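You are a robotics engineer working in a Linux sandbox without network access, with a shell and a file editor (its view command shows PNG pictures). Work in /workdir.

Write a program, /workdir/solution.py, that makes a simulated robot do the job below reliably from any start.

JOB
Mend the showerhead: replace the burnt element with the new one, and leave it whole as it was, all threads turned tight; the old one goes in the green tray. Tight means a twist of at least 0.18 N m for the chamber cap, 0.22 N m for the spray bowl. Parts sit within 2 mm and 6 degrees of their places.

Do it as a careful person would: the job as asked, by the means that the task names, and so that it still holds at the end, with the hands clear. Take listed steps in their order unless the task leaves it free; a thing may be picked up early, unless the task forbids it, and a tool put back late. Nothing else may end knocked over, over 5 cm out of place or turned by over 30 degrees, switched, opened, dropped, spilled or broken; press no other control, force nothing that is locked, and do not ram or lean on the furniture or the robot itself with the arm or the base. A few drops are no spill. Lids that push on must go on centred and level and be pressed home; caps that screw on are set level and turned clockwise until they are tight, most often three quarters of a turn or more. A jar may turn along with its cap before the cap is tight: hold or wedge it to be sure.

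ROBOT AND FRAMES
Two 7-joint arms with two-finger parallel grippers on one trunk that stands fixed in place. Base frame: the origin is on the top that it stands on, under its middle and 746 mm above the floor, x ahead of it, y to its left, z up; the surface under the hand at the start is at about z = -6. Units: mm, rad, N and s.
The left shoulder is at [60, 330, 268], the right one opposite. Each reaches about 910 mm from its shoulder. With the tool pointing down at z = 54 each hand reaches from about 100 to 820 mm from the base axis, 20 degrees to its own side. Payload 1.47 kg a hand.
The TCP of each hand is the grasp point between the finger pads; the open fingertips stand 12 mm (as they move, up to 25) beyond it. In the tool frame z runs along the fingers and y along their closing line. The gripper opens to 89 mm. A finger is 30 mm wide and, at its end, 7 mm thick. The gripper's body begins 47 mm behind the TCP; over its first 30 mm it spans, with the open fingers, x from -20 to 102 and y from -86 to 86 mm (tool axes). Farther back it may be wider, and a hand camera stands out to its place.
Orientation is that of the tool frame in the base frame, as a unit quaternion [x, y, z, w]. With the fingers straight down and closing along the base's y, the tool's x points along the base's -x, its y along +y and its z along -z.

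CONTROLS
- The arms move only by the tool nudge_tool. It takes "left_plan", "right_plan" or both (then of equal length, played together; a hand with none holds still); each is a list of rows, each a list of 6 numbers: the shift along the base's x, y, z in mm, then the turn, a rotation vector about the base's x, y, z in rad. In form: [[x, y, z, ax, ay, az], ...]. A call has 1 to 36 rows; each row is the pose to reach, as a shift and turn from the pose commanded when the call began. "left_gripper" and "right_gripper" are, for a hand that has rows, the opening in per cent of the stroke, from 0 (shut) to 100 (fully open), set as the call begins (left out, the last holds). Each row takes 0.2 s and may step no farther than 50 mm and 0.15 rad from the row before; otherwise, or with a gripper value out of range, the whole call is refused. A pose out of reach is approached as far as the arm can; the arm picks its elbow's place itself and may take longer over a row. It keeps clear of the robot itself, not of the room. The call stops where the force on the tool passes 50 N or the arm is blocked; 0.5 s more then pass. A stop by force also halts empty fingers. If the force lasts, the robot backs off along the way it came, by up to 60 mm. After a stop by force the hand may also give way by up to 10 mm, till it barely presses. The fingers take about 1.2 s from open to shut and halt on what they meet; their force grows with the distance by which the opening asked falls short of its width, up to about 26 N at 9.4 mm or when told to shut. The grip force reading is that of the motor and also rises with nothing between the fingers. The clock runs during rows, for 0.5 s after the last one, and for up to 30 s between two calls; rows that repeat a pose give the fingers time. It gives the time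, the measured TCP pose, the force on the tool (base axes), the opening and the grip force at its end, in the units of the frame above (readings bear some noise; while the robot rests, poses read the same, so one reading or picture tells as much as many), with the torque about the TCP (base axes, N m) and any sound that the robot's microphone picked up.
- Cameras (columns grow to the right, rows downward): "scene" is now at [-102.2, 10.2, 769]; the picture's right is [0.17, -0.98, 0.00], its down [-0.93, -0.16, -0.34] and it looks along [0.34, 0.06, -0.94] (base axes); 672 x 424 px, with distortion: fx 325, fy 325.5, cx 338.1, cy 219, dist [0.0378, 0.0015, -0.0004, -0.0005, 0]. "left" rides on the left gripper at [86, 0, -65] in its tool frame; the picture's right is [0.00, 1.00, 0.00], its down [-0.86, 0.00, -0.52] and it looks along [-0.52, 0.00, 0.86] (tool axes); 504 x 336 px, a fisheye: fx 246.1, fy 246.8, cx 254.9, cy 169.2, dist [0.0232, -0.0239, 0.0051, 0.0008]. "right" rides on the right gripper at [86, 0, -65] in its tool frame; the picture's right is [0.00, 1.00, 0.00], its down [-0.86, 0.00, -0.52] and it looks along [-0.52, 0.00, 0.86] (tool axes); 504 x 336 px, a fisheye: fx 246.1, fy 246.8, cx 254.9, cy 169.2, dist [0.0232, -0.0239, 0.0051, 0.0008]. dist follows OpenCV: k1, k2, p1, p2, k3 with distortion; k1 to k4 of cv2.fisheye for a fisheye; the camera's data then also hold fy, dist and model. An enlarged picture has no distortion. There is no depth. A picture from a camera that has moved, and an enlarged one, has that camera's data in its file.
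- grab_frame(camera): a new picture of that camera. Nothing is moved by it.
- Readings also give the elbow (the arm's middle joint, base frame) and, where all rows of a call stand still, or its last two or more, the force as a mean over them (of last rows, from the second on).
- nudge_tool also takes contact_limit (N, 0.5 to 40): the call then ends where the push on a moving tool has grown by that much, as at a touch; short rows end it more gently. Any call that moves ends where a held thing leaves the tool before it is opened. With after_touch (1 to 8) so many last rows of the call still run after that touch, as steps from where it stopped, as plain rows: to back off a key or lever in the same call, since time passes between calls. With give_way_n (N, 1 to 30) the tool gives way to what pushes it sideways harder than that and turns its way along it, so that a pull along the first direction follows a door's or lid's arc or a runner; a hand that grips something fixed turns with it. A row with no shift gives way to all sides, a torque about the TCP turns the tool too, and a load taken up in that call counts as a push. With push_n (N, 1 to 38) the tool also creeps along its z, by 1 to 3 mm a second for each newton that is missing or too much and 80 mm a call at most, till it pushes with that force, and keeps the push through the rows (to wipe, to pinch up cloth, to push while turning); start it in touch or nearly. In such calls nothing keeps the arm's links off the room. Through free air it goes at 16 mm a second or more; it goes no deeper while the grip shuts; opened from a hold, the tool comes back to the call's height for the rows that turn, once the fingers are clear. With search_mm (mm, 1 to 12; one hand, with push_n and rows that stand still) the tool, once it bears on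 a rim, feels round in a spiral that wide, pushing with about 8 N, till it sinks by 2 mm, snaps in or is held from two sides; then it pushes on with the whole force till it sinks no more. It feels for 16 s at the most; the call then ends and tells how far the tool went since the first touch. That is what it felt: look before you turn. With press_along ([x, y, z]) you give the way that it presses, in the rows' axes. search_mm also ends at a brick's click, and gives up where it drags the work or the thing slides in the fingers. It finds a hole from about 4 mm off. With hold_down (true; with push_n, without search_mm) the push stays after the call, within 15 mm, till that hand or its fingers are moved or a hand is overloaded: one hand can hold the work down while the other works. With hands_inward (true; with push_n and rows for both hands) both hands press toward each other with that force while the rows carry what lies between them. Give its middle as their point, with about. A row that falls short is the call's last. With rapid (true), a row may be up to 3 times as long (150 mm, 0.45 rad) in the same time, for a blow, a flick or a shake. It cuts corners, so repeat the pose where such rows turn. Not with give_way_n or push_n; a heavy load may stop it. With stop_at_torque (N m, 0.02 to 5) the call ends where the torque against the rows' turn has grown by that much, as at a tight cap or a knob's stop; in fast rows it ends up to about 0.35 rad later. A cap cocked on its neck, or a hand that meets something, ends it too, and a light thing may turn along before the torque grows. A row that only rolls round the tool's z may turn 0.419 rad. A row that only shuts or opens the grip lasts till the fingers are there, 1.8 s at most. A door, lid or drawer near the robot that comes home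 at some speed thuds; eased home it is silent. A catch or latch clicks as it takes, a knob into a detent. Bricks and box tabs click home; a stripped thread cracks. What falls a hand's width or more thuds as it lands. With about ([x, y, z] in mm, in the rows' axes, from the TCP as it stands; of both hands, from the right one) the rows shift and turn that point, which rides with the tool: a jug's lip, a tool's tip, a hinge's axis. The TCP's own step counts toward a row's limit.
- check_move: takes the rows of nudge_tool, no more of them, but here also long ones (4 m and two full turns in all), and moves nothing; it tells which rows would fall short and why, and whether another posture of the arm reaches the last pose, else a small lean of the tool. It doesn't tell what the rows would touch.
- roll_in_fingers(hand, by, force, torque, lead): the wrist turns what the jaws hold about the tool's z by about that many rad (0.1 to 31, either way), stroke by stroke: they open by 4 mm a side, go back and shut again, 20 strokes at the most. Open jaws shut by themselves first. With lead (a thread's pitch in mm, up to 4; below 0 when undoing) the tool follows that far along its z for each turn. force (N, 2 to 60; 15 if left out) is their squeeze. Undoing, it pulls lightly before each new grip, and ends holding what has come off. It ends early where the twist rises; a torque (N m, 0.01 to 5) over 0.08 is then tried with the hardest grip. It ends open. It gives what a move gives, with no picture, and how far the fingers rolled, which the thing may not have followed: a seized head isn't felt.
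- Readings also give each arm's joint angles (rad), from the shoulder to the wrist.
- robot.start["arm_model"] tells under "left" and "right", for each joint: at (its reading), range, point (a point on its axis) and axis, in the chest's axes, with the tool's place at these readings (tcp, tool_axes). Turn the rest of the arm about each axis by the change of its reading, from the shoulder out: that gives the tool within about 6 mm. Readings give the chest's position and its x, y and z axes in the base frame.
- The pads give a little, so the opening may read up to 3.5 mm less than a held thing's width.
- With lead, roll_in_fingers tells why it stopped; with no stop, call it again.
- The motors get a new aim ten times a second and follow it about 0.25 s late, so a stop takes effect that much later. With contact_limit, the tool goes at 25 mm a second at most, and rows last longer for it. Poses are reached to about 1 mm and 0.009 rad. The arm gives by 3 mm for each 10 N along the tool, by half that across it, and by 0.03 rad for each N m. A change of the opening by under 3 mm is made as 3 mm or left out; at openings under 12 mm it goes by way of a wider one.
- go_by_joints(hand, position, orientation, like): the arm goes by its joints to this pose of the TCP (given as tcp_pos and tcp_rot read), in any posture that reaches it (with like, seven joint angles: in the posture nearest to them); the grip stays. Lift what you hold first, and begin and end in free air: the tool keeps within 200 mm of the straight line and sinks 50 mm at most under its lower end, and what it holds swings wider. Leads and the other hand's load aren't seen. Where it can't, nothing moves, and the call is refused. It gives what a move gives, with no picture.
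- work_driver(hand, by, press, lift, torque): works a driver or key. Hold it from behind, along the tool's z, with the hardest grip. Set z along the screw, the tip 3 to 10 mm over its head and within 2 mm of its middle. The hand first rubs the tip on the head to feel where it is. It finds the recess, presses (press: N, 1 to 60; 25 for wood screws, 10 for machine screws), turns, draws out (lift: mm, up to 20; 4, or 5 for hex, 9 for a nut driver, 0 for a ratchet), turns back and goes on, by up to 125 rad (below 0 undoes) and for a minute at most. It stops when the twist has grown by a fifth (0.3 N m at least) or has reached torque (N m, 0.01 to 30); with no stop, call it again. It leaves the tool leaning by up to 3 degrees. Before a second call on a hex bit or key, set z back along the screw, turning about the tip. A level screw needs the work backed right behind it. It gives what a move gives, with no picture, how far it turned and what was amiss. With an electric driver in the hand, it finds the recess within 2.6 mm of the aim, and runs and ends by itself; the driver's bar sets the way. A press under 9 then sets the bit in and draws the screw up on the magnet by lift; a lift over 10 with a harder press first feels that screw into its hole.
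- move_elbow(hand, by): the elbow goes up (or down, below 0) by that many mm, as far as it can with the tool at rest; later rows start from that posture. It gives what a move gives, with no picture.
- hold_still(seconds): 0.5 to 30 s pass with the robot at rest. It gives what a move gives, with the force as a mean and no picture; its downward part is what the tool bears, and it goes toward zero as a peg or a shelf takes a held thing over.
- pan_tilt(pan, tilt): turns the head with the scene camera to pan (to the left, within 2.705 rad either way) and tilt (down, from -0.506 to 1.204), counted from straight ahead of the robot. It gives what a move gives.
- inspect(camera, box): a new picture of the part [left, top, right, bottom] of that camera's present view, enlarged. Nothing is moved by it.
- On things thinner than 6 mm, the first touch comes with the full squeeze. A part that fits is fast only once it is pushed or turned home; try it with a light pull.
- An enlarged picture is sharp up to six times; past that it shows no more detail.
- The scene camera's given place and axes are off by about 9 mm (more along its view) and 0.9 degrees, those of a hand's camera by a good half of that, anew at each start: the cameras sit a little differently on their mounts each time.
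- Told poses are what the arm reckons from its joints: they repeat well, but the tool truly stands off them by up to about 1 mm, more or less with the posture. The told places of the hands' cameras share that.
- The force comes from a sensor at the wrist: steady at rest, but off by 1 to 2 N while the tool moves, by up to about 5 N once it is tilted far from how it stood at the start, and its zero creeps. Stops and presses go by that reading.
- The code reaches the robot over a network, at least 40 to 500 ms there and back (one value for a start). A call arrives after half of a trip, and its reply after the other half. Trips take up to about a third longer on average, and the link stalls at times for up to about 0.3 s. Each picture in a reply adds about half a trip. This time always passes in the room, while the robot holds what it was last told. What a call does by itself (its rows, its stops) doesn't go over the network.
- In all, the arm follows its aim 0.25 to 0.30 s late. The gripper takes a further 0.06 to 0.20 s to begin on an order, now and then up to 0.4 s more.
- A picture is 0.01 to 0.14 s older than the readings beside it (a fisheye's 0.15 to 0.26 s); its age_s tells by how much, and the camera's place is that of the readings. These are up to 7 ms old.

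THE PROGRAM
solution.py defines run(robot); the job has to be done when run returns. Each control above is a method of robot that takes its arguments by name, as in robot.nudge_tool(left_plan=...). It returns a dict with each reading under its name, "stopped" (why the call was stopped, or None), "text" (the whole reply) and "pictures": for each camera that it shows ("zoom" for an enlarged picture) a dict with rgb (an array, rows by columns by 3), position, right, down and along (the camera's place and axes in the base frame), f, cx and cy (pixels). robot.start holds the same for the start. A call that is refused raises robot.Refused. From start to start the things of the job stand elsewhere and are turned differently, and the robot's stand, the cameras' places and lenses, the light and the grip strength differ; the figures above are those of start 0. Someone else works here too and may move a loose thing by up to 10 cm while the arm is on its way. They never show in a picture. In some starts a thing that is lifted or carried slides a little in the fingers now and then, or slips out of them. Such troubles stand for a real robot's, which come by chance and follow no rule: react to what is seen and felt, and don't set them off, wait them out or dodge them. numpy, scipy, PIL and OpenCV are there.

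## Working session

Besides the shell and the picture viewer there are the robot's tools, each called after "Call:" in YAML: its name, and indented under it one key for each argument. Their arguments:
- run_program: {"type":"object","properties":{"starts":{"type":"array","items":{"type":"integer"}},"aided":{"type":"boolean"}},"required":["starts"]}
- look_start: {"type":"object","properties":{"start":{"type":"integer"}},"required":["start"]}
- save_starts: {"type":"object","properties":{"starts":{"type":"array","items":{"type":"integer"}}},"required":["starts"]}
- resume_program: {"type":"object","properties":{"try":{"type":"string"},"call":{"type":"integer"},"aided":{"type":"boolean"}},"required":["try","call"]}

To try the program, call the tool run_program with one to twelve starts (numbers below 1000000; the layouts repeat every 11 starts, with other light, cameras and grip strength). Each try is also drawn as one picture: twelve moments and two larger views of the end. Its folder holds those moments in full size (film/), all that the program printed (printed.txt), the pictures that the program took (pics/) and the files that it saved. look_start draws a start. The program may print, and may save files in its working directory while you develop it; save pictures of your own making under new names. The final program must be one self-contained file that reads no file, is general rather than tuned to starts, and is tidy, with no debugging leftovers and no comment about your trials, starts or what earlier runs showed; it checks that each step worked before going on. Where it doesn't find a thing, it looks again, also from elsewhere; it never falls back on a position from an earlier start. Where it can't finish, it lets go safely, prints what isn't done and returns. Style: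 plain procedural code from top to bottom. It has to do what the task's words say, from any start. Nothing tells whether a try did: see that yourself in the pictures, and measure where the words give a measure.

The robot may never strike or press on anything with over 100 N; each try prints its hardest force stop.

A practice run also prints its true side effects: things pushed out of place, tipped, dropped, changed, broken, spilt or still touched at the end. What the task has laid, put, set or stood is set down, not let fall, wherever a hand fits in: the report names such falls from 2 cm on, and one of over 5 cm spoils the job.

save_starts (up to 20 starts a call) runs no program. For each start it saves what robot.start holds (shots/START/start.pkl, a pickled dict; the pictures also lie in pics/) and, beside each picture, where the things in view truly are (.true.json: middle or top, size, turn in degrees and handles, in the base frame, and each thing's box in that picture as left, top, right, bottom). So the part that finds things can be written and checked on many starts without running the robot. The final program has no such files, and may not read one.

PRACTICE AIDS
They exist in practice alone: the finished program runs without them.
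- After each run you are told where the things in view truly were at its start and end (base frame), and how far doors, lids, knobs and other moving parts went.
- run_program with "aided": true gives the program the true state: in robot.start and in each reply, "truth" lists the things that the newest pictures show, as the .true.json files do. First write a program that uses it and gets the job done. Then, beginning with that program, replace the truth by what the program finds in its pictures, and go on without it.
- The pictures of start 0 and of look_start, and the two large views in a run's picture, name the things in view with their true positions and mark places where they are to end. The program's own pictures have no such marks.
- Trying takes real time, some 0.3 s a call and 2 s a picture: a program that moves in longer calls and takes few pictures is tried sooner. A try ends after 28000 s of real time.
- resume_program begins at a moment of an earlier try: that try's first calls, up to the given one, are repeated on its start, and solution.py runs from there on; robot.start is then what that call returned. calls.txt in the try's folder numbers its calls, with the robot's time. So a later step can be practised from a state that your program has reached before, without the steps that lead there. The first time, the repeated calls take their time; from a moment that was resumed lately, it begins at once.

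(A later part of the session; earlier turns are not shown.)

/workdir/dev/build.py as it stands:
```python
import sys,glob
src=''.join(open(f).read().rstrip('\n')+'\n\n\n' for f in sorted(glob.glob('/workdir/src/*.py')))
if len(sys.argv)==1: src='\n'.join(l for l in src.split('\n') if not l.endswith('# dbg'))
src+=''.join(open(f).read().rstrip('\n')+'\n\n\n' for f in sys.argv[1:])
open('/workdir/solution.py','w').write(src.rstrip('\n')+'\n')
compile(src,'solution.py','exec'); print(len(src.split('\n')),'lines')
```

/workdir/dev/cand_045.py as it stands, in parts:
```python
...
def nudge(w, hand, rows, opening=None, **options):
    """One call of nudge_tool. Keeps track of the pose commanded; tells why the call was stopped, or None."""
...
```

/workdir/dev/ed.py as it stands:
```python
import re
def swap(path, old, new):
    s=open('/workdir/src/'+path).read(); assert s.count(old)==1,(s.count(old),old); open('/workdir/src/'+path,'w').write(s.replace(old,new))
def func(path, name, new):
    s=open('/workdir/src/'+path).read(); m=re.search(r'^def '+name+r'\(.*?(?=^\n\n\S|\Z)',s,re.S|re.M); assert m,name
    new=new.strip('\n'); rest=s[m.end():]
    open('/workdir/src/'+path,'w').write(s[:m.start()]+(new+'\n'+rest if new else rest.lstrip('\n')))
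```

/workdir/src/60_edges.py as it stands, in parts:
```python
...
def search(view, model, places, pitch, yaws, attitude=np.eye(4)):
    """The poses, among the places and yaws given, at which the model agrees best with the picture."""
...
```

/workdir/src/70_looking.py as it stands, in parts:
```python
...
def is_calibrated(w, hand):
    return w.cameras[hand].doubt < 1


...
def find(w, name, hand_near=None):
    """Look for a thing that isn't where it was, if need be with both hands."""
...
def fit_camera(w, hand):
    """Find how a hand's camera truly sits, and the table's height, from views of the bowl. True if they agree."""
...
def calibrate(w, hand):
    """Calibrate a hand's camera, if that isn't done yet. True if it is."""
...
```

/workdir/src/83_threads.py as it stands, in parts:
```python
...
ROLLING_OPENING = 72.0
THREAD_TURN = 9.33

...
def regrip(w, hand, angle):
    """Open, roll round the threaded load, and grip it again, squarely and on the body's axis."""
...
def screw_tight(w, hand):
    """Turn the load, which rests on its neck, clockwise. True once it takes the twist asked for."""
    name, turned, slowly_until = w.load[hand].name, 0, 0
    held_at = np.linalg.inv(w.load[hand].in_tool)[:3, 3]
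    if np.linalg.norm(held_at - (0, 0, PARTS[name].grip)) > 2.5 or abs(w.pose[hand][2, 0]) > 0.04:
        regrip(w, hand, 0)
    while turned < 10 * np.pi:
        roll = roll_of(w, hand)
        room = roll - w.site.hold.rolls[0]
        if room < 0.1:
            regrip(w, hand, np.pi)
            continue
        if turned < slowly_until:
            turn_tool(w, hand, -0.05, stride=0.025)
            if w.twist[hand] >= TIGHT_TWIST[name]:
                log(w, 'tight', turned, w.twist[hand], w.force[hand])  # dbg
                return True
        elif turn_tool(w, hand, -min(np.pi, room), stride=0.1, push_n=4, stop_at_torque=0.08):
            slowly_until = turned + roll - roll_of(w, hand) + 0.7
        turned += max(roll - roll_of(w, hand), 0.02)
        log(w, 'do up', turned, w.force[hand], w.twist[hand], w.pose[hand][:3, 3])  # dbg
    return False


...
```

```bash
cd /workdir && cat > /tmp/a.py <<'E'
import re,glob
rows=[]
for f in sorted(glob.glob('runs/0[234]*/log.txt')):
    L=open(f).read().split('\n')
    def yaw(n):
        x=[l for l in L[-14:] if re.search(r'\d '+n+r' \[',l)]
        return float(re.search(r'\] (-?[\d.]+) ',x[-1]).group(1)) if x else None
    b,o,c=yaw('body'),yaw('bowl'),yaw('cap')
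    t=[i for i,l in enumerate(L) if ' tight ' in l]
    if b is None or o is None or len(t)<2: continue
    i=t[-1]; tw=[]
    j=i-1
    while 'do up' in L[j]:
        m=re.search(r'do up ([\d.]+) \[.*?\] (-?[\d.]+)',L[j]); tw.append((float(m.group(1)),float(m.group(2)))); j-=1
    rows.append(((o-b+180)%360-180,f.split('/')[1],L[i].split()[3:5],[x[1] for x in tw[::-1]], None if c is None else (c-b+180)%360-180))
import collections
print(sorted(collections.Counter(r[0] for r in rows).items()))
rows.sort(key=lambda r:r[0])
for r in rows[:12]+rows[-12:]: print(r)
E
python3 /tmp/a.py
```

```text
[(-177.0, 1), (-176.0, 1), (-175.0, 1), (-173.0, 3), (-172.0, 1), (-151.0, 1), (-110.0, 1), (-64.0, 1), (-13.0, 1), (-8.0, 1), (-7.0, 3), (-5.0, 1), (-4.0, 2), (-3.0, 2), (-2.0, 3), (-1.0, 8), (0.0, 13), (1.0, 18), (2.0, 13), (3.0, 9), (4.0, 3), (5.0, 1), (12.0, 1)]
(-177.0, '022_start5', ['9.34', '0.38'], [-0.09, 0.18, 0.12, 0.2, 0.3, 0.34], -172.0)
(-176.0, '022_start0', ['9.32', '0.35'], [-0.08, 0.12, 0.05, 0.21, 0.25, 0.24], 7.0)
(-175.0, '022_start6', ['9.28', '0.36'], [-0.12, 0.14, 0.17, 0.21, 0.25, 0.29, 0.27], -20.0)
(-173.0, '022_start3', ['9.28', '0.36'], [-0.06, 0.16, 0.2, 0.24, 0.29, 0.32], 172.0)
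(-173.0, '022_start7', ['9.26', '0.35'], [-0.11, 0.15, 0.19, 0.23, 0.26, 0.3], 176.0)
(-173.0, '022_start9', ['9.27', '0.37'], [-0.14, 0.14, 0.16, 0.22, 0.29, 0.31], 5.0)
(-172.0, '022_start1', ['9.22', '0.35'], [-0.1, 0.11, 0.18, 0.06, 0.12, 0.2], -8.0)
(-151.0, '028_start28', ['9.94', '0.38'], [-0.15, 0.12, 0.18, 0.25, 0.28, 0.33], 159.0)
(-110.0, '029_start29', ['9.28', '0.36'], [0.12, 0.18, 0.21, 0.26, 0.31, 0.32], 158.0)
(-64.0, '037_start56', ['9.25', '0.35'], [-0.14, 0.14, 0.18, 0.17, 0.22, 0.28], -153.0)
(-13.0, '039_start67', ['9.5', '0.36'], [-0.15, 0.15, 0.19, 0.22, 0.25, 0.3], 5.0)
(-8.0, '043_start118', ['9.44', '0.37'], [-0.14, 0.11, 0.17, 0.08, 0.2, 0.3, 0.33], -111.0)
(3.0, '030_start36', ['9.29', '0.39'], [-0.07, 0.12, 0.18, 0.19, 0.26, 0.28, 0.32], 87.0)
(3.0, '030_start37', ['9.27', '0.35'], [-0.03, 0.16, 0.19, 0.23, 0.27, 0.32], -24.0)
(3.0, '032_start49', ['9.22', '0.35'], [-0.12, 0.19, 0.23, 0.26, 0.29], 7.0)
(3.0, '032_start55', ['9.26', '0.36'], [-0.13, 0.13, 0.18, 0.21, 0.26, 0.29], 163.0)
(3.0, '037_start45', ['9.27', '0.38'], [-0.05, 0.2, 0.25, 0.27, 0.31], 16.0)
(3.0, '040_start81', ['9.25', '0.35'], [-0.17, 0.2, 0.25, 0.27, 0.31], -13.0)
(3.0, '042_start103', ['9.27', '0.39'], [-0.1, 0.17, 0.22, 0.25, 0.27, 0.33], -20.0)
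(4.0, '039_start71', ['9.21', '0.35'], [-0.12, 0.24, 0.28, 0.31], -125.0)
(4.0, '042_start102', ['9.23', '0.36'], [-0.1, 0.17, 0.24, 0.23, 0.31], 31.0)
(4.0, '044_start121', ['9.21', '0.35'], [-0.13, 0.16, 0.18, 0.25, 0.29], -12.0)
(5.0, '030_start32', ['9.25', '0.35'], [-0.13, 0.2, 0.24, 0.26, 0.33], -48.0)
(12.0, '020_start1', ['9.32', '0.41'], [0.19, 0.11, 0.11, 0.3, 0.33, 0.32], -49.0)
```

```bash
cd /workdir && cat >> /tmp/a.py <<'E'
print()
for r in rows[7:26]+rows[-10:]:
    L=open('runs/'+r[1]+'/log.txt').read().split('\n')
    i=[i for i,l in enumerate(L) if 'touch bowl' in l][-1]
    h=[l for l in L[:i] if 'HELD bowl' in l][-1]
    print(r[0],r[1],r[2][0],'|',' '.join(L[i].split()[4:]),'|',' '.join(h.split()[4:]),'|',[' '.join(l.split()[2:]) for l in L[i+1:i+9] if 'do up' in l or 'searched' in l][:1])
E
python3 /tmp/a.py | tail -30 | cut -c1-220
```

```text
(12.0, '020_start1', ['9.32', '0.41'], [0.19, 0.11, 0.11, 0.3, 0.33, 0.32], -49.0)

-151.0 028_start28 9.94 | 9.87 [0. 0.3 1. ] | [-0.24 -0.2 0.63] 0.3 true [ 1.08 -0.18 -2.01] 0 | ['do up 2.49 [0. 2.2 1.4] 0.02 [194.3 119.6 141.3]']
-110.0 029_start29 9.28 | 5.43 [-0.5 -0.2 0.1] | [-0.96 -0.11 0.97] 0.33 true [ 0.13 0.49 -1.2 ] 0 | ['do up 2.71 [-1. -1.1 2.5] 0.04 [219.2 129.2 141.1]']
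-64.0 037_start56 9.25 | 5.84 [ 0.9 1. -1.6] | [ 0.17 -0.54 0.46] 0.07 true [ 0.6 -0.32 -2.32] 0 | ['do up 0.21 [0.2 1.3 2.3] 0.03 [188.3 113.7 142.5]']
-13.0 039_start67 9.5 | 6.68 [ 0.1 -0.1 -1.5] | [-0.3 0.12 1.02] 0.09 true [-0.14 0.61 -2.18] 0 | ['do up 1.37 [0.6 3.5 2.5] 0.02 [196.4 132.8 145.6]']
-8.0 043_start118 9.44 | 7.37 [-0.7 0.6 -0.1] | [0.61 0.21 1.33] 0.16 true [ 1.15 0.51 -0.84] 0 | ['do up 0.45 [0.3 2.2 3.4] 0.03 [134.5 124.4 148.4]']
-7.0 026_start13 9.37 | 6.82 [ 1.5 0.6 -0.8] | [ 0.22 -0.53 -0.21] 1.03 true [ 0.3 -0.06 -1.24] 0 | ['do up 1.03 [1.5 0.7 1.9] 0.01 [159.6 94.2 151.3]']
-7.0 027_start25 9.4 | 5.55 [-0.7 0.1 0.1] | [-0.91 -0.72 0.86] 0.26 true [-0.6 -0.42 -0.78] 0 | ['do up 3.14 [ 2.1 -1.3 1.6] -0.02 [159.6 96.6 146.4]']
-7.0 028_start21 9.36 | 6.16 [ 0.4 -0.2 0.1] | [-0.24 0.23 0.54] 0.24 true [0.15 0.5 0.19] 0 | ['do up 3.14 [-1. 0.3 3.1] 0.06 [149.1 -94.9 150.6]']
-5.0 042_start108 9.38 | 5.88 [ 0.2 0.5 -0.1] | [0.16 0.19 0.32] 0.27 true [ 0.31 0.7 -0.64] 0 | ['do up 1.5 [ 0.3 -0.9 3.2] -0.03 [ 152.7 -148.9 148. ]']
-4.0 026_start11 9.33 | 6.33 [-0.1 0.6 -0.2] | [ 0.21 -0.43 -0.12] 0.25 true [ 0.34 -0.35 -1.11] 0 | ['do up 1.09 [0.2 2.5 3.7] 0.06 [174.8 53.1 145.1]']
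-4.0 028_start27 9.31 | 5.95 [0.4 1.2 0.2] | [ 0.07 -0.28 5.95] 0.33 true [0.53 0.28 4.84] 0 | ['do up 1.25 [-1.3 -0.4 2.5] 0.03 [173.7 164.2 147. ]']
-3.0 037_start58 9.34 | 5.92 [-0.4 0.2 -0.7] | [ 0.66 0.34 -0.02] 0.34 true [ 0.08 0.15 -2.31] 0 | ['do up 1.02 [-1.2 -1.2 2.6] 0.04 [160.2 96.8 147.8]']
-3.0 043_start115 9.33 | 7.79 [ 0.6 -0.6 -0.8] | [0.07 0.37 0.41] 0.47 true [ 0.4 0.83 -1.78] 0 | ['do up 1.3 [0.4 2.2 1.8] 0.05 [172.5 164. 141.7]']
-2.0 039_start69 9.32 | 5.42 [-0.2 0.2 0.8] | [-0. 0.1 0.88] 0.29 true [-0.15 0.69 -1.18] 0 | ['do up 1.02 [-0.1 1.2 1. ] 0.01 [154.7 105.4 143.9]']
-2.0 040_start66 9.34 | 5.71 [-0.8 1.5 0.5] | [ 0.28 -0.09 0.59] 0.34 true [ 0.56 0.35 -1.47] 0 | ['do up 1.12 [1.3 0.9 3. ] -0.02 [173.9 55. 149.6]']
-2.0 044_start119 9.35 | 6.47 [ 0. -0.4 0.7] | [-0.01 0.2 -0.07] 0.48 true [ 0.16 0.63 -0.53] 0 | ['do up 1.67 [-0.7 -1.1 3.6] 0.0 [ 180.2 -174.6 143.2]']
-1.0 026_start19 9.3 | 5.46 [-1.7 -0.3 -0.8] | [-0.09 -0.68 1.04] 0.47 true [ 0.21 -0.68 -0.35] 0 | ['do up 3.14 [-1.1 -0.5 0.4] -0.01 [140.9 139.9 143.4]']
-1.0 032_start44 9.32 | 7.67 [ 0.1 0.2 -0.9] | [0.39 0.37 0.33] 0.38 true [ 0.71 0.27 -0.47] 0 | ['do up 1.12 [1.3 2.5 2.3] 0.03 [173.9 53.3 147.5]']
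-1.0 034_start8 9.29 | 6.34 [ 0.9 -0.3 0.2] | [-0.07 0.05 -0.05] 0.42 true [-0.03 0.1 -1.55] 0 | ['do up 1.38 [ 0.2 -0.4 1.2] 0.0 [214.8 142.5 150.5]']
3.0 032_start49 9.22 | 5.48 [ 0. -0.1 0.3] | [-0.3 -0.05 0.52] 0.4 true [ 0.09 0.25 -1.64] 0 | ['do up 1.28 [0.3 0.7 0.6] 0.01 [173.8 164.9 145. ]']
3.0 032_start55 9.26 | 6.17 [-0.4 0.6 -2.1] | [-0.42 -0.28 -0.77] 0.23 true [ 0.14 0.02 -2.7 ] 0 | ['do up 1.13 [-1. -2.2 3.6] 0.01 [174. 52.3 145.3]']
3.0 037_start45 9.27 | 5.59 [-0.6 0.1 0.9] | [-0.35 0.82 0.7 ] 0.27 true [-0.19 1.14 -0.33] 0 | ['do up 1.13 [-0.1 0.2 0.3] 0.01 [196.9 131.7 150.1]']
3.0 040_start81 9.25 | 5.62 [ 0.5 -0.6 0.1] | [ 0.36 -0.09 0.08] 0.47 true [ 0.29 -0.3 -2.55] 0 | ['do up 0.47 [ 0.7 -0.7 2.3] 0.06 [194.1 181.1 148.3]']
3.0 042_start103 9.27 | 5.92 [-0.8 -0.3 0.7] | [ 0.05 -0.43 0.18] 0.37 true [ 0.82 0.56 -2.56] 0 | ['do up 0.76 [-1.3 -0.6 3.4] 0.05 [211.4 220.8 143.4]']
4.0 039_start71 9.21 | 6.33 [ 0.4 1.1 -3. ] | [-0.18 -0.16 0.67] 0.26 true [-0.92 0.01 -0.79] 0 | ['do up 1.28 [-1. -0.2 3.4] 0.08 [170.2 165. 147.6]']
4.0 042_start102 9.23 | 6.13 [ 0.3 0.5 -1.9] | [-0.97 0.37 0.06] 0.21 true [-1.04 1.03 -2.5 ] 0 | ['do up 1.02 [-1.1 -1.6 2.8] 0.06 [161.3 97.1 148.8]']
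4.0 044_start121 9.21 | 5.83 [-0.1 0.8 0.3] | [-0.19 -0.15 0.57] 0.22 true [-0.11 -0.1 -0.43] 0 | ['do up 1.11 [-0.2 1. 3.6] 0.05 [173.8 52.2 145.5]']
5.0 030_start32 9.25 | 6.3 [ 0.1 -1.9 -1.1] | [-0.72 0.09 0. ] 0.32 true [-0.04 -0.83 -1.27] 0 | ['do up 0.36 [-0.3 0.5 2.5] 0.05 [146.9 -91.4 143.1]']Traceback (most recent call last):
  File "/tmp/a.py", line 24, in <module>
    h=[l for l in L[:i] if 'HELD bowl' in l][-1]
      ~~~~~~~~~~~~~~~~~~~~~~~~~~~~~~~~~~~~~~^^^^
IndexError: list index out of range
```

```bash
cd /workdir && cp dev/cand_045.py dev/good_045.py && cat > /tmp/e.py <<'E'
exec(open('/workdir/dev/ed.py').read())
swap('83_threads.py', """        regrip(w, hand, 0)
    while turned""", """        regrip(w, hand, 0)
    nudge(w, hand, np.zeros((5, 6)), push_n=4)
    while turned""")
swap('83_threads.py', "THREAD_TURN = 9.33", "THREAD_TURN = 9.3")
E
python3 /tmp/e.py; python3 dev/build.py dev/dbg.py; grep -n "END" dev/dbg.py | cut -c1-260
```

```text
2268 lines
46:        print('END', *[f"{n[:4]}{(np.array(T[n]['centre'])-b[:3,3]).round().astype(int)}t{T[n]['tilt']}" for n in ('new element', 'bowl') if n in T], 'old t', T.get('old element', {}).get('tilt'), DBG.near, DBG.low, 'cpu', round(time.process_time()))
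```

Call:
run_program:
  starts: [135,136,137,138,139,140,141,142,143,144,145,146]
  aided: true

```text
start 135: the program ran to its end; ended at 988 s after 449 calls; force stops 0; side effects: none; picture: runs/046_start135/film.png
truly, at the start (base frame, mm): showerhead body middle [125.0, 134.0, 29.0], turned -89.0 degrees; new element middle [141.0, -9.0, 29.0], turned -161.0 degrees; spray bowl middle [126.0, 96.0, 88.0], turned -89.0 degrees; green tray top [9.0, -147.0, 2.0], turned -94.0 degrees; showerhead leaflet middle [460.0, 124.0, 131.0], turned -100.0 degrees; small wooden block middle [204.0, -76.0, 5.0], turned -96.0 degrees
truly, at the end (base frame, mm): showerhead body middle [123.0, 134.0, 29.0], turned -88.0 degrees; spray bowl middle [125.0, 95.0, 88.0], turned -90.0 degrees; burnt element middle [4.0, -146.0, 16.0], turned 110.0 degrees; green tray top [6.0, -142.0, 2.0], turned -95.0 degrees
The showerhead is mended.
END new [ 0  0 58]t0 bowl[ 1 -1 90]t0 old t 95 (23, 22, 285) (114, 250) cpu 50

start 136: the program ran to its end; ended at 1135 s after 591 calls; force stops 0; side effects: none; picture: runs/046_start136/film.png
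truly, at the start (base frame, mm): showerhead body middle [223.0, 275.0, 29.0], turned -137.0 degrees; new element middle [370.0, -56.0, 29.0], turned -91.0 degrees; spray bowl middle [194.0, 249.0, 87.0], turned -137.0 degrees; green tray top [139.0, -124.0, 2.0], turned -92.0 degrees; showerhead leaflet middle [484.0, 226.0, 130.0], turned -95.0 degrees; small wooden block middle [246.0, 11.0, 5.0], turned -96.0 degrees
truly, at the end (base frame, mm): showerhead body middle [222.0, 275.0, 29.0], turned -138.0 degrees; new element middle [193.0, 250.0, 56.0], turned -137.0 degrees; spray bowl middle [193.0, 249.0, 87.0], turned -138.0 degrees; burnt element middle [142.0, -124.0, 16.0], turned 134.0 degrees; green tray top [141.0, -126.0, 2.0], turned -93.0 degrees
The bowl slipped out of the right hand.
SLIP at [ 314. -167.  132.] now [388.0, -234.0, 42.0] tilt 0 456.7
SLID new element [ 0.06 -0.21  5.  ] 0 714.9
SLID cap [1.57 0.36 4.31] 0 762.1
MOVED bowl [-37. -85.] 942.1
The showerhead is mended.
END new [ 0  1 58]t0 bowl[ 0  0 89]t0 old t 95 (22, 21, 192) (174, 355) cpu 114

start 137: the program ran to its end; ended at 773 s after 417 calls; force stops 0; side effects: none; picture: runs/046_start137/film.png
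truly, at the start (base frame, mm): showerhead body middle [172.0, 202.0, 23.0], turned -88.0 degrees; new element middle [44.0, 118.0, 23.0], turned -129.0 degrees; spray bowl middle [174.0, 164.0, 81.0], turned -88.0 degrees; green tray top [86.0, -144.0, -4.0], turned -62.0 degrees; showerhead leaflet middle [424.0, 138.0, 124.0], turned -78.0 degrees; small wooden block middle [205.0, -11.0, -1.0], turned -96.0 degrees
truly, at the end (base frame, mm): showerhead body middle [172.0, 202.0, 23.0], turned -88.0 degrees; new element middle [173.0, 165.0, 50.0], turned -89.0 degrees; spray bowl middle [173.0, 164.0, 82.0], turned -88.0 degrees; burnt element middle [82.0, -148.0, 10.0], turned -82.0 degrees; green tray top [86.0, -150.0, -4.0], turned -60.0 degrees
The showerhead is mended.
END new [ 0  1 58]t0 bowl[ 0  0 90]t0 old t 95 (22, 21, 343) (118, 247) cpu 44

start 138: the program ran to its end; ended at 1498 s after 875 calls; force stops 0; side effects: none; picture: runs/046_start138/film.png
truly, at the start (base frame, mm): showerhead body middle [176.0, 152.0, 30.0], turned -60.0 degrees; new element middle [178.0, 2.0, 30.0], turned 89.0 degrees; spray bowl middle [195.0, 118.0, 88.0], turned -60.0 degrees; green tray top [50.0, -175.0, 3.0], turned -119.0 degrees; showerhead leaflet middle [443.0, -52.0, 131.0], turned -92.0 degrees; small wooden block middle [236.0, -142.0, 6.0], turned -93.0 degrees
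truly, at the end (base frame, mm): showerhead body middle [195.0, 156.0, 30.0], turned -90.0 degrees; new element middle [178.0, 2.0, 30.0], turned 89.0 degrees; spray bowl middle [195.0, 118.0, 88.0], turned -90.0 degrees; green tray top [50.0, -175.0, 3.0], turned -119.0 degrees
Stopped: the showerhead can not be held by its pipe.
Not done: take off the spray bowl, take off the baffle disc, take off the chamber cap, lay the burnt element in the tray, plug in the new element, screw the chamber cap tight, put back the baffle disc, screw the spray bowl tight.
END new [ -17 -116   31]t0 bowl[ 0  0 89]t0 old t None (54, 21, 303) (192, 470) cpu 205

start 139: the program ran to its end; ended at 815 s after 471 calls; force stops 0; side effects: none; picture: runs/046_start139/film.png
truly, at the start (base frame, mm): showerhead body middle [165.0, 142.0, 24.0], turned -52.0 degrees; new element middle [104.0, -15.0, 24.0], turned 155.0 degrees; spray bowl middle [189.0, 111.0, 83.0], turned -52.0 degrees; green tray top [74.0, -152.0, -3.0], turned -104.0 degrees; showerhead leaflet middle [388.0, 128.0, 126.0], turned -88.0 degrees; small wooden block middle [213.0, -25.0, 0.0], turned -88.0 degrees; tray middle [74.0, -152.0, 7.0], turned -104.0 degrees
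truly, at the end (base frame, mm): showerhead body middle [165.0, 142.0, 24.0], turned -53.0 degrees; spray bowl middle [189.0, 111.0, 83.0], turned -54.0 degrees; burnt element middle [75.0, -155.0, 12.0], turned 99.0 degrees; green tray top [75.0, -151.0, -3.0], turned -104.0 degrees
The showerhead is mended.
END new [ 1  1 58]t0 bowl[ 1  0 90]t0 old t 95 (23, 21, 165) (147, 255) cpu 57

start 140: the program ran to its end; ended at 827 s after 481 calls; force stops 0; side effects: none; picture: runs/046_start140/film.png
truly, at the start (base frame, mm): showerhead body middle [104.0, 179.0, 22.0], turned -88.0 degrees; new element middle [193.0, 37.0, 22.0], turned 49.0 degrees; spray bowl middle [106.0, 140.0, 81.0], turned -88.0 degrees; green tray top [85.0, -127.0, -5.0], turned -86.0 degrees; showerhead leaflet middle [385.0, 37.0, 124.0], turned -85.0 degrees; small wooden block middle [213.0, -81.0, -2.0], turned -84.0 degrees
truly, at the end (base frame, mm): showerhead body middle [119.0, 173.0, 22.0], turned -100.0 degrees; new element middle [112.0, 135.0, 49.0], turned 79.0 degrees; spray bowl middle [112.0, 135.0, 81.0], turned -101.0 degrees; burnt element middle [82.0, -131.0, 10.0], turned 95.0 degrees; green tray top [85.0, -126.0, -5.0], turned -87.0 degrees
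The showerhead is mended.
END new [ 0  0 58]t0 bowl[ 0  0 90]t0 old t 95 (22, 21, 365) (110, 285) cpu 61

start 141: the program ran to its end; ended at 1310 s after 648 calls; force stops 0; side effects: none; picture: runs/046_start141/film.png
truly, at the start (base frame, mm): showerhead body middle [122.0, -173.0, 24.0], turned -91.0 degrees; new element middle [229.0, -469.0, 24.0], turned 48.0 degrees; spray bowl middle [121.0, -211.0, 83.0], turned -91.0 degrees; showerhead leaflet middle [433.0, -107.0, 126.0], turned -78.0 degrees; small wooden block middle [209.0, -362.0, 0.0], turned -94.0 degrees
truly, at the end (base frame, mm): showerhead body middle [131.0, -168.0, 24.0], turned -94.0 degrees; new element middle [128.0, -206.0, 51.0], turned 86.0 degrees; spray bowl middle [128.0, -206.0, 83.0], turned -97.0 degrees; burnt element middle [95.0, -531.0, 12.0], turned 72.0 degrees; green tray top [92.0, -527.0, -3.0], turned -88.0 degrees; small wooden block middle [209.0, -362.0, 0.0], turned -94.0 degrees
SLID cap [-0.11 -0.47  6.9 ] 1 669.0
The showerhead is mended.
END new [ 0  0 58]t0 bowl[ 0  0 90]t0 old t 95 (22, 21, 547) (196, 371) cpu 73

start 142: the program ran to its end; ended at 978 s after 471 calls; force stops 0; side effects: none; picture: runs/046_start142/film.png
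truly, at the start (base frame, mm): showerhead body middle [147.0, -132.0, 23.0], turned 90.0 degrees; new element middle [140.0, 18.0, 23.0], turned 32.0 degrees; spray bowl middle [147.0, -93.0, 82.0], turned 90.0 degrees; green tray top [193.0, 136.0, -4.0], turned 55.0 degrees; tray middle [193.0, 136.0, 6.0], turned 55.0 degrees
truly, at the end (base frame, mm): showerhead body middle [147.0, -132.0, 23.0], turned 88.0 degrees; spray bowl middle [148.0, -94.0, 82.0], turned 86.0 degrees; burnt element middle [199.0, 137.0, 11.0], turned -58.0 degrees; green tray top [193.0, 136.0, -4.0], turned 55.0 degrees
The showerhead is mended.
END new [ 0  0 58]t0 bowl[ 0  0 90]t0 old t 95 (36, 21, 392) (75, 265) cpu 62

start 143: the program ran to its end; ended at 781 s after 401 calls; force stops 0; side effects: none; picture: runs/046_start143/film.png
truly, at the start (base frame, mm): showerhead body middle [184.0, 90.0, 27.0], turned -102.0 degrees; new element middle [287.0, 79.0, 27.0], turned -155.0 degrees; spray bowl middle [176.0, 53.0, 86.0], turned -102.0 degrees; green tray top [107.0, -146.0, 0.0], turned -124.0 degrees; showerhead leaflet middle [458.0, 41.0, 129.0], turned -102.0 degrees; small wooden block middle [236.0, -103.0, 3.0], turned -97.0 degrees; tray middle [107.0, -146.0, 10.0], turned -124.0 degrees
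truly, at the end (base frame, mm): showerhead body middle [184.0, 90.0, 27.0], turned -101.0 degrees; new element middle [176.0, 53.0, 54.0], turned -102.0 degrees; spray bowl middle [176.0, 52.0, 86.0], turned -103.0 degrees; burnt element middle [104.0, -143.0, 15.0], turned -104.0 degrees; green tray top [107.0, -141.0, 0.0], turned -126.0 degrees
The showerhead is mended.
END new [-1  1 58]t0 bowl[-1  0 90]t0 old t 95 (25, 21, 142) (179, 232) cpu 44

start 144: the program ran to its end; ended at 840 s after 466 calls; force stops 0; side effects: none; picture: runs/046_start144/film.png
truly, at the start (base frame, mm): showerhead body middle [159.0, 169.0, 27.0], turned -87.0 degrees; new element middle [149.0, -9.0, 27.0], turned -130.0 degrees; spray bowl middle [162.0, 130.0, 86.0], turned -87.0 degrees; green tray top [42.0, -146.0, 0.0], turned -136.0 degrees; showerhead leaflet middle [465.0, 109.0, 129.0], turned -105.0 degrees; small wooden block middle [224.0, -88.0, 3.0], turned -97.0 degrees
truly, at the end (base frame, mm): showerhead body middle [158.0, 170.0, 27.0], turned -87.0 degrees; spray bowl middle [161.0, 131.0, 86.0], turned -89.0 degrees; burnt element middle [39.0, -148.0, 15.0], turned -70.0 degrees; green tray top [42.0, -146.0, 0.0], turned -136.0 degrees
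The showerhead is mended.
END new [ 0  0 58]t0 bowl[ 1 -1 90]t0 old t 95 (29, 21, 387) (95, 263) cpu 51

start 145: the program ran to its end; ended at 834 s after 493 calls; force stops 0; side effects: none; picture: runs/046_start145/film.png
truly, at the start (base frame, mm): showerhead body middle [137.0, 131.0, 30.0], turned -102.0 degrees; new element middle [341.0, -84.0, 30.0], turned 23.0 degrees; spray bowl middle [129.0, 94.0, 89.0], turned -102.0 degrees; green tray top [60.0, -163.0, 3.0], turned -120.0 degrees; showerhead leaflet middle [439.0, 200.0, 132.0], turned -97.0 degrees; small wooden block middle [233.0, -58.0, 6.0], turned -92.0 degrees
truly, at the end (base frame, mm): showerhead body middle [136.0, 133.0, 30.0], turned -102.0 degrees; new element middle [128.0, 96.0, 57.0], turned 78.0 degrees; spray bowl middle [128.0, 95.0, 89.0], turned -105.0 degrees; burnt element middle [61.0, -163.0, 18.0], turned -53.0 degrees; green tray top [60.0, -163.0, 3.0], turned -120.0 degrees
The showerhead is mended.
END new [ 0  1 58]t0 bowl[ 0  0 90]t0 old t 95 (34, 22, 321) (165, 288) cpu 57

start 146: the program ran to its end; ended at 1036 s after 498 calls; force stops 0; side effects: none; picture: runs/046_start146/film.png
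truly, at the start (base frame, mm): showerhead body middle [125.0, 134.0, 30.0], turned -89.0 degrees; new element middle [141.0, -9.0, 30.0], turned -161.0 degrees; spray bowl middle [126.0, 96.0, 89.0], turned -89.0 degrees; green tray top [9.0, -147.0, 3.0], turned -94.0 degrees; showerhead leaflet middle [460.0, 124.0, 132.0], turned -100.0 degrees; small wooden block middle [204.0, -76.0, 6.0], turned -96.0 degrees
truly, at the end (base frame, mm): showerhead body middle [125.0, 135.0, 30.0], turned -90.0 degrees; new element middle [126.0, 97.0, 57.0], turned -90.0 degrees; spray bowl middle [125.0, 97.0, 89.0], turned -93.0 degrees; burnt element middle [2.0, -143.0, 17.0], turned 105.0 degrees; green tray top [6.0, -142.0, 3.0], turned -95.0 degrees
MOVED bowl [-93. -36.] 847.9
The showerhead is mended.
END new [ 1  0 58]t0 bowl[ 0  0 90]t0 old t 95 (30, 21, 164) (106, 254) cpu 85
```

```bash
cd /workdir && sed -i 's/THREAD_TURN = 9.3$/THREAD_TURN = 9.33/' src/83_threads.py; grep -v "settle\|best fit" runs/046_start138/log.txt | cut -c1-175 | head -90
```

```text
  8   14.7 spot scene leaflet (400, 0) 450 [0.74 0.73 0.   0.  ]
  9   14.7 SEEN leaflet [0. 0. 0.] err [ 1.62 -9.06 -0.42] 1.0 tilt 0
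 10   14.7 spot scene bowl [200  50] 210 [0.88 0.64 0.62 0.37]
 14   35.6 travel right 30 [174.04  52.52 283.11  -0.11   0.35] True
 17   41.3 travel right 17 [252.53  84.15 283.11   1.59   0.35] True
 24   56.0 travel left 28 [175.79 163.75 283.16  -0.25   0.35] True
 25   56.0 SEEN bowl [0. 0. 0.] err [-2.47  2.17 -3.82] 0.2 tilt 0
 32   71.3 travel right 30 [180.29  90.74 324.49  -0.12   0.2 ] True
 33   71.3 SEEN bowl [ 7.83  9.26 23.96] err [ 5.37 11.44 19.96] 0.2 tilt 0
 37   79.5 swing right False [186.11 144.42 250.24  -2.13   0.  ]
 40   84.7 travel right 14 [140.26 104.44 232.85  -1.     0.4 ] True
 41   84.7 SEEN bowl [-1.86 -7.66 26.09] err [ 3.51  3.78 22.09] -0.1 tilt 0
 43   89.5 travel right 12 [204.68 135.66 251.07  -0.1   -0.3 ] True
 44   89.5 SEEN bowl [ 1.6  14.09 18.9 ] err [ 5.11 17.87 14.9 ] -0.2 tilt 0
 46   96.2 travel right 21 [220.79 135.69 250.24   1.88   0.  ] True
 53  105.8 spot scene bowl [200.11 135.87] 210 [0.89 0.64 0.61 0.39]
 57  116.2 travel right 30 [174.04  52.52 283.1   -0.11   0.35] True
 60  121.8 travel right 17 [252.54  84.15 283.1    1.59   0.35] True
 67  136.5 travel left 28 [175.79 163.75 283.15  -0.25   0.35] True
 68  136.5 SEEN bowl [ -7.45 -15.93   0.35] err [-2.34  1.94 -3.65] 0.2 tilt 0
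 75  151.7 travel right 30 [180.41  90.51 324.49  -0.12   0.2 ] True
 76  151.7 SEEN bowl [ 6.36  7.76 25.42] err [ 4.02  9.7  21.42] 0.1 tilt 0
 80  159.7 swing right False [184.76 142.69 250.24  -2.14   0.  ]
 83  164.9 travel right 14 [138.92 102.71 232.85  -1.     0.4 ] True
 86  169.7 travel right 12 [205.19 141.58 251.07  -0.1   -0.3 ] True
 87  169.7 SEEN bowl [ 1.13  8.26 19.17] err [ 5.15 17.96 15.17] -0.1 tilt 0
 89  176.4 travel right 22 [220.83 135.78 250.24   1.88   0.  ] True
 96  186.6 spot scene bowl [200.15 135.96] 210 [0.88 0.64 0.62 0.41]
100  196.9 travel right 30 [174.05  52.52 283.08  -0.11   0.35] True
103  202.6 travel right 17 [252.54  84.15 283.08   1.59   0.35] True
110  217.5 travel left 28 [175.8  163.75 283.13  -0.25   0.35] True
111  217.5 SEEN bowl [ -7.48 -16.     0.2 ] err [-2.33  1.97 -3.8 ] 0.2 tilt 0
118  231.9 travel right 30 [180.43  90.54 324.49  -0.12   0.2 ] True
123  240.2 swing right False [178.42 134.95 250.24  -2.14   0.  ]
126  246.2 travel right 17 [146.58  74.   232.85  -0.58   0.4 ] True
129  250.8 travel right 10 [198.84 133.84 251.07  -0.11  -0.3 ] True
130  250.8 SEEN bowl [ 7.24 15.69 19.13] err [ 4.92 17.66 15.13] -0.2 tilt 0
132  257.5 travel right 21 [220.6  135.48 250.24   1.88   0.  ] True
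138  265.5 spot scene bowl [199.92 135.66] 210 [0.88 0.64 0.61 0.39]
142  275.8 travel right 30 [174.05  52.52 283.08  -0.11   0.35] True
145  281.5 travel right 17 [252.54  84.16 283.08   1.59   0.35] True
152  296.1 travel left 28 [175.79 163.75 283.13  -0.25   0.35] True
153  296.1 SEEN bowl [ -7.32 -15.76   0.55] err [-2.4   1.9  -3.45] 0.2 tilt 0
155  300.2 travel left 9 [170.76 142.58 324.48   0.21   0.2 ] True
156  300.2 SEEN bowl [-0.57 -0.75  0.49] err [-2.97  1.16 -3.51] 0.1 tilt 0
159  308.5 travel left 26 [212.26 119.43 250.13  -2.22   0.  ] True
160  308.5 SEEN bowl [5.99 0.96 0.3 ] err [ 3.02  2.11 -3.7 ] 0.1 tilt 0
162  314.3 travel left 17 [199.4  184.73 232.93  -0.8    0.4 ] True
163  314.3 SEEN bowl [-4.81  0.38 -0.36] err [-1.79  2.49 -4.36] 0.2 tilt 0
165  319.7 travel left 15 [207.06 113.3  250.83   0.54  -0.3 ] True
166  319.7 SEEN bowl [-1.41 -1.84  1.76] err [-3.2   0.65 -2.24] 0.1 tilt 0
169  326.3 swing left False [177.93 103.92 250.13   1.87   0.  ]
170  326.3 SEEN bowl [ 2.74 -3.9   1.06] err [-0.46 -3.25 -2.94] 0.1 tilt 0
170  326.3 calibrated left 5 [ -1.84  -1.28  -2.68   0.1   -0.1    0.39 195.26 118.39  42.3   29.59] 1.89
170  326.3 SEEN bowl [0.72 3.64 0.  ] err [ 0.26  0.39 -1.7 ] -0.3 tilt 0
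172  332.6 travel left 19 [154.15 161.82 302.52   0.24   0.35] True
173  332.6 SEEN bowl [0.19 0.06 0.22] err [ 0.45  0.45 -1.49] -0.2 tilt 0
174  332.6 pipe [ 0.66  0.07  0.04  0.03  0.   -0.09]
179  341.3 SEEN body [0. 0. 0.] err [ 0.2  -0.21 -1.7 ] -0.2 tilt 0
180  341.3 spot scene bowl [195.45 118.45] 40 [0.91 0.91 0.67 0.64]
182  341.3 spot scene leaflet [444.62 -61.06] 40 [0.81 0.8  0.   0.  ]
183  341.3 SEEN leaflet [-1.4  10.36  6.98] err [0.22 1.29 5.28] 0.9 tilt 0
184  341.3 spot scene tray [260.     5.61] 210 [0.91 0.79 0.   0.  ]
188  356.4 travel left 39 [116.71 -57.58 176.61  -0.18   0.35] True
191  361.0 swing left False [116.71 -57.58 176.61  -0.18   0.35]
192  361.0 spot left tray [  55.41 -177.31] 30 [0.96 0.87 0.73 0.72]
193  361.0 SEEN tray [0. 0. 0.] err [ 0.4   0.63 -2.95] 0.5 tilt 0
199  371.6 spot scene new element [260.     5.61] 210 [0.71 0.7  0.69 0.69]
203  382.7 travel left 31 [160.55  57.3  213.91   0.     0.35] True
205  385.7 swing left False [160.55  57.3  213.91   0.     0.35]
206  385.7 spot left new element [182.06   1.56] 30 [0.71 0.69 0.59 0.35]
207  385.7 SEEN new element [0. 0. 0.] err [-0.07  0.57 -0.6 ] 0.1 tilt 0
213  395.0 spot scene block [  50.4  -174.37] 210 [0.98 0.98 0.79 0.79]
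217  406.6 travel left 33 [218.02 -86.71 172.18  -0.     0.35] True
218  406.6 spot left block [ 239.53 -142.45] 30 [0.99 0.99 0.81 0.81]
219  406.6 SEEN block [0. 0. 0.] err [-0.29  0.28 -1.26] 0.5 tilt 0
222  413.6 site right [ 0.    0.    0.    0.    0.   -0.52] 22.97
225  423.8 travel left 21 [195.45 118.45 204.3    1.52   0.  ] True
228  428.3 swing left False [195.45 118.45 204.3    1.52   0.  ]
230  428.3 SEEN bowl [ 0.08 -0.02  0.25] err [ 0.53  0.43 -1.45] -0.2 tilt 0
237  440.4 shifted 10 [-0.8  0.5  0.2] 0.01
240  444.0 SEEN bowl [-0.31 -0.64  0.01] err [ 0.37  0.19 -1.69] 0.3 tilt 0
245  451.7 site right [0. 0. 0. 0. 0. 0.] 22.71
248  460.5 travel right 30 [183.13  88.76 326.79  -0.11   0.2 ] True
253  468.7 swing right False [181.12 133.18 252.54  -2.14   0.  ]
254  468.7 SEEN bowl [ 9.29 -8.07 22.06] err [ 9.67 -7.88 20.35] 0.3 tilt 0
256  473.9 travel right 14 [144.56  85.13 235.15  -0.98   0.4 ] True
257  473.9 SEEN bowl [-9.22 12.34 23.82] err [ 0.45  4.46 22.12] 0.4 tilt 0
259  478.7 travel right 12 [201.62 136.34 253.37  -0.11  -0.3 ] True
260  478.7 SEEN bowl [ 4.2  13.04 16.66] err [ 4.65 17.5  14.96] 0.2 tilt 0
```

```bash
cd /workdir && cat > /tmp/a.py <<'E'
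import re,glob,numpy as np
d={}
for f in sorted(glob.glob('runs/0[234]*/log.txt')):
    for l in open(f):
        m=re.search(r'calibrated (\w+) (\d) \[(.*?)\] ([\d.]+)',l)
        if m and float(m.group(4))<7: d[f.split('start')[1].split('/')[0],m.group(1)]=np.r_[np.array(m.group(3).split(),float)[:6],int(m.group(2))]
X=np.array(list(d.values())); np.set_printoptions(precision=2,suppress=True,linewidth=150)
print(len(X),X.mean(0),X.std(0)); print(np.sort(X[:,2]).round()); print([(k,v[2]) for k,v in d.items() if v[6]<5])
E
python3 /tmp/a.py; sed -n '/^def likeness/,/^def with_spins/p' src/70_looking.py; sed -n '/^def find_pipe/,/^def tray_is_filled/p' src/70_looking.py
```

```text
140 [0.49 0.28 0.35 0.1  0.01 0.08 5.  ] [3.26 3.2  6.9  0.34 0.3  0.26 0.  ]
[-16. -16. -13. -12. -12. -11. -11. -11. -10. -10. -10. -10. -10. -10.  -9.  -8.  -8.  -7.  -7.  -7.  -7.  -7.  -7.  -7.  -6.  -6.  -6.  -6.  -6.
  -5.  -5.  -4.  -4.  -4.  -4.  -4.  -4.  -4.  -4.  -4.  -3.  -3.  -3.  -3.  -3.  -3.  -3.  -2.  -2.  -2.  -2.  -2.  -2.  -2.  -1.  -1.  -1.  -1.
  -1.  -1.  -1.  -1.  -1.  -0.  -0.  -0.  -0.  -0.  -0.   0.   0.   1.   1.   1.   1.   1.   1.   1.   1.   1.   1.   1.   2.   2.   2.   2.   2.
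   3.   3.   3.   3.   3.   3.   3.   3.   3.   4.   4.   4.   4.   4.   4.   4.   4.   5.   5.   5.   5.   5.   6.   6.   6.   6.   6.   7.   7.
   7.   7.   7.   8.   8.   9.   9.   9.   9.   9.  10.  10.  10.  11.  11.  11.  12.  12.  13.  13.  14.  16.  17.  18.]
[]
def likeness(view, model, T, solids, share=1.0):
    """How much the picture looks like the thing at this pose; zero if under a share of what is convincing."""
    score = match(view, model, T, solids) * has_hue(view, model.name, T)
    return score * (score > share * model.least_match)


def best_fit(view, name, poses, play, reach, solids=(), pivot=None, share=1.0):
    """Fit a thing from each of the poses. Gives the best result if that is convincing, else None."""
    best, best_score = None, 0
    for T in poses:
        model = model_of(name, T)
        T = fit(view, model, T, play, reach, solids, pivot)
        if name == 'bowl' and not lies(T):
            model.edges = np.vstack([model.edges] + NOZZLES)
            T = fit(view, model, T, play, 3.0, solids, pivot)
        score = likeness(view, model, T, solids, share) / model.least_match
        if score > best_score:
            best, best_score = T, score
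    log(None, 'best fit', name, best is not None, best_score)  # dbg
    return best


def guesses(view, name, attitude, near, radius, pitch, doubt, solids):
    """Poses round a place, in this attitude but at any yaw, at which a thing seems to be; the likeliest first."""
    model, attitude = model_of(name, attitude), frame((*-middle_of(name, attitude), 0)) @ attitude
    edges = placed(attitude, [model.edges])
    lever = np.linalg.norm(np.cross(np.cross((0, 0, 1), edges[:, :3]), edges[:, 3:6]), axis=1).max()
    period = 2 * np.pi / (SYMMETRY.get(name, 2) if tilt_of(attitude) < 0.1 else 1)
    yaws = [0] if name == 'body' else np.linspace(0, period, 1 + int(period * lever / pitch / 1.5), endpoint=False)
    top = np.r_[near, edges[:, 2].max()]
    layer = pitch * np.linalg.norm(top - view.pose[:3, 3]) / np.abs(surface_points(name)[:, 1]).max()
    steps, count = np.arange(-radius, radius + pitch, pitch), round(1.7 * doubt / layer)
    shifts = np.array(list(product(steps, steps, 0.8 * layer * np.arange(-count, count + 1))))
    if radius > 50 and name in PARTS:
        shifts = shifts[in_sight(view, top + shifts, solids)]
    return search(view, model, np.r_[near, 0] + shifts, pitch, yaws, attitude) if len(shifts) else []


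def with_spins(name, attitudes, count):
def find_pipe(w, hand):
    """The pose of the body under the bowl, or None if its pipe isn't seen."""
    model = SimpleNamespace(edges=EDGES['body'][-1], solids=[])
    for roll in (0, 1.6, -1.6):
        if hover(w, hand, apply(w.things['bowl'], (0, 0, 95)), 250, roll=roll) and look_closely(w, hand, 'bowl'):
            place = np.r_[w.things['bowl'][:2, 3], w.table]
            bowl = [moved(frame(place), drum(58, 0, 120))]
            view = zoom(w, hand, place + ring(140, 25, 16)[:, :3])
            poses = search(view, model, place[None], 4, np.radians(range(0, 360, 2)))
            poses = [fit(view, model, T, np.array([0, 0, 0, 0, 0, 0.1]), 4, bowl) for T in poses]
            scores = [match(view, model, T, bowl) for T in poses]
            log(w, 'pipe', np.sort(scores)[::-1])  # dbg
            if max(scores) > model_of('body').least_match:
                return poses[np.argmax(scores)]
    return None


def locate_showerhead(w):
    """Find the closed showerhead and measure its pose from close by."""
    for _ in range(3):
        find(w, 'bowl')
        for hand in free_hands(w, w.things['bowl'][:3, 3]):
            body = find_pipe(w, hand) if calibrate(w, hand) else None
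            rest(w, hand)
            if body is not None:
                w.things['body'] = body
                w.things.update({name: seat_of(w, name) for name in w.mounted if name != 'bowl'})
                log_seen(w, 'body', body, body)  # dbg
                return
    raise RuntimeError('the showerhead can not be made out')


def look_for_leaflet(w):
    """Look all round for the leaflet, the one tall thing on the table, or measure it anew if it is known."""
    known = 'leaflet' in w.things
    for place in [w.things['leaflet'][:2, 3]] if known else [(400, 0), (-400, 0), (0, 450), (0, -450)]:
        turn_head(w, np.r_[place, w.table + 130])
        T = spot(w, 'scene', 'leaflet', place, 40 if known else 450)
        if T is not None:
            note_pose(w, 'leaflet', T)
            w.unknown = [moved(w.things['leaflet'], BEHIND_LEAFLET)]
            return


def correct_scene_camera(w):
    """Shift the scene camera so that it sees the bowl where the hand's camera does."""
    bowl, camera = w.things['bowl'][:3, 3], w.cameras['scene']
    turn_head(w, bowl)
    T = spot(w, 'scene', 'bowl', bowl, 40)
    if T is not None:
        camera.fix, camera.doubt = frame((bowl - T[:3, 3]) @ camera.mount[:3, :3]), 4.0


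def survey(w):
    """Clear the view, and find everything that stands on the table."""
    for hand in HANDS:
        move_straight(w, hand, raised(w.pose[hand], max(0, 400 - w.pose[hand][2, 3])), 40, opening=40)
    w.unknown = [moved(upright(550, 0, 0), brick(600, 1400, 0, 270))]
    for hand in sorted(HANDS, key=lambda hand: -w.pose[hand][1, 3] * SHOULDER[hand][1]):
        rest(w, hand)
    w.unknown = []
    look_for_leaflet(w)
    w.lost['bowl'] = np.array([200, 50])
    locate_showerhead(w)
    correct_scene_camera(w)
    look_for_leaflet(w)
    near = apply(w.things['body'], (-130, 0, 0))[:2]
    for name in ('tray', 'new element'):
        if not seek(w, name, near, 600):
            w.lost[name] = near
            find(w, name)
    seek(w, 'block', w.things['tray'][:2, 3], 400)
    make_way(w, HANDS)


def tray_is_filled(w, hand):
```

```bash
cd /workdir && cat > /tmp/e.py <<'E'
exec(open('/workdir/dev/ed.py').read())
func('70_looking.py','calibrate','''def calibrate(w, hand):
    """Calibrate a hand's camera, if that isn't done yet, allowing for more error at each try. True if it is."""
    camera = w.cameras[hand]
    camera.tried = True
    for doubt in (20.0, 28.0, 20.0):
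        if is_calibrated(w, hand) or fit_camera(w, hand):
            return True
        camera.doubt = doubt
        find(w, 'bowl')
    return False
''')
E
python3 /tmp/e.py; python3 dev/build.py dev/dbg.py; grep -n "doubt" src/*.py | grep -v 70_look | cut -c1-160
```

```text
2270 lines
src/83_threads.py:95:    """Look whether a part that was just let go sits in its place; in doubt, also from other sides."""
src/86_holding.py:8:        hand = max(HANDS, key=lambda hand: ways[hand].merit - w.cameras[hand].doubt)
```

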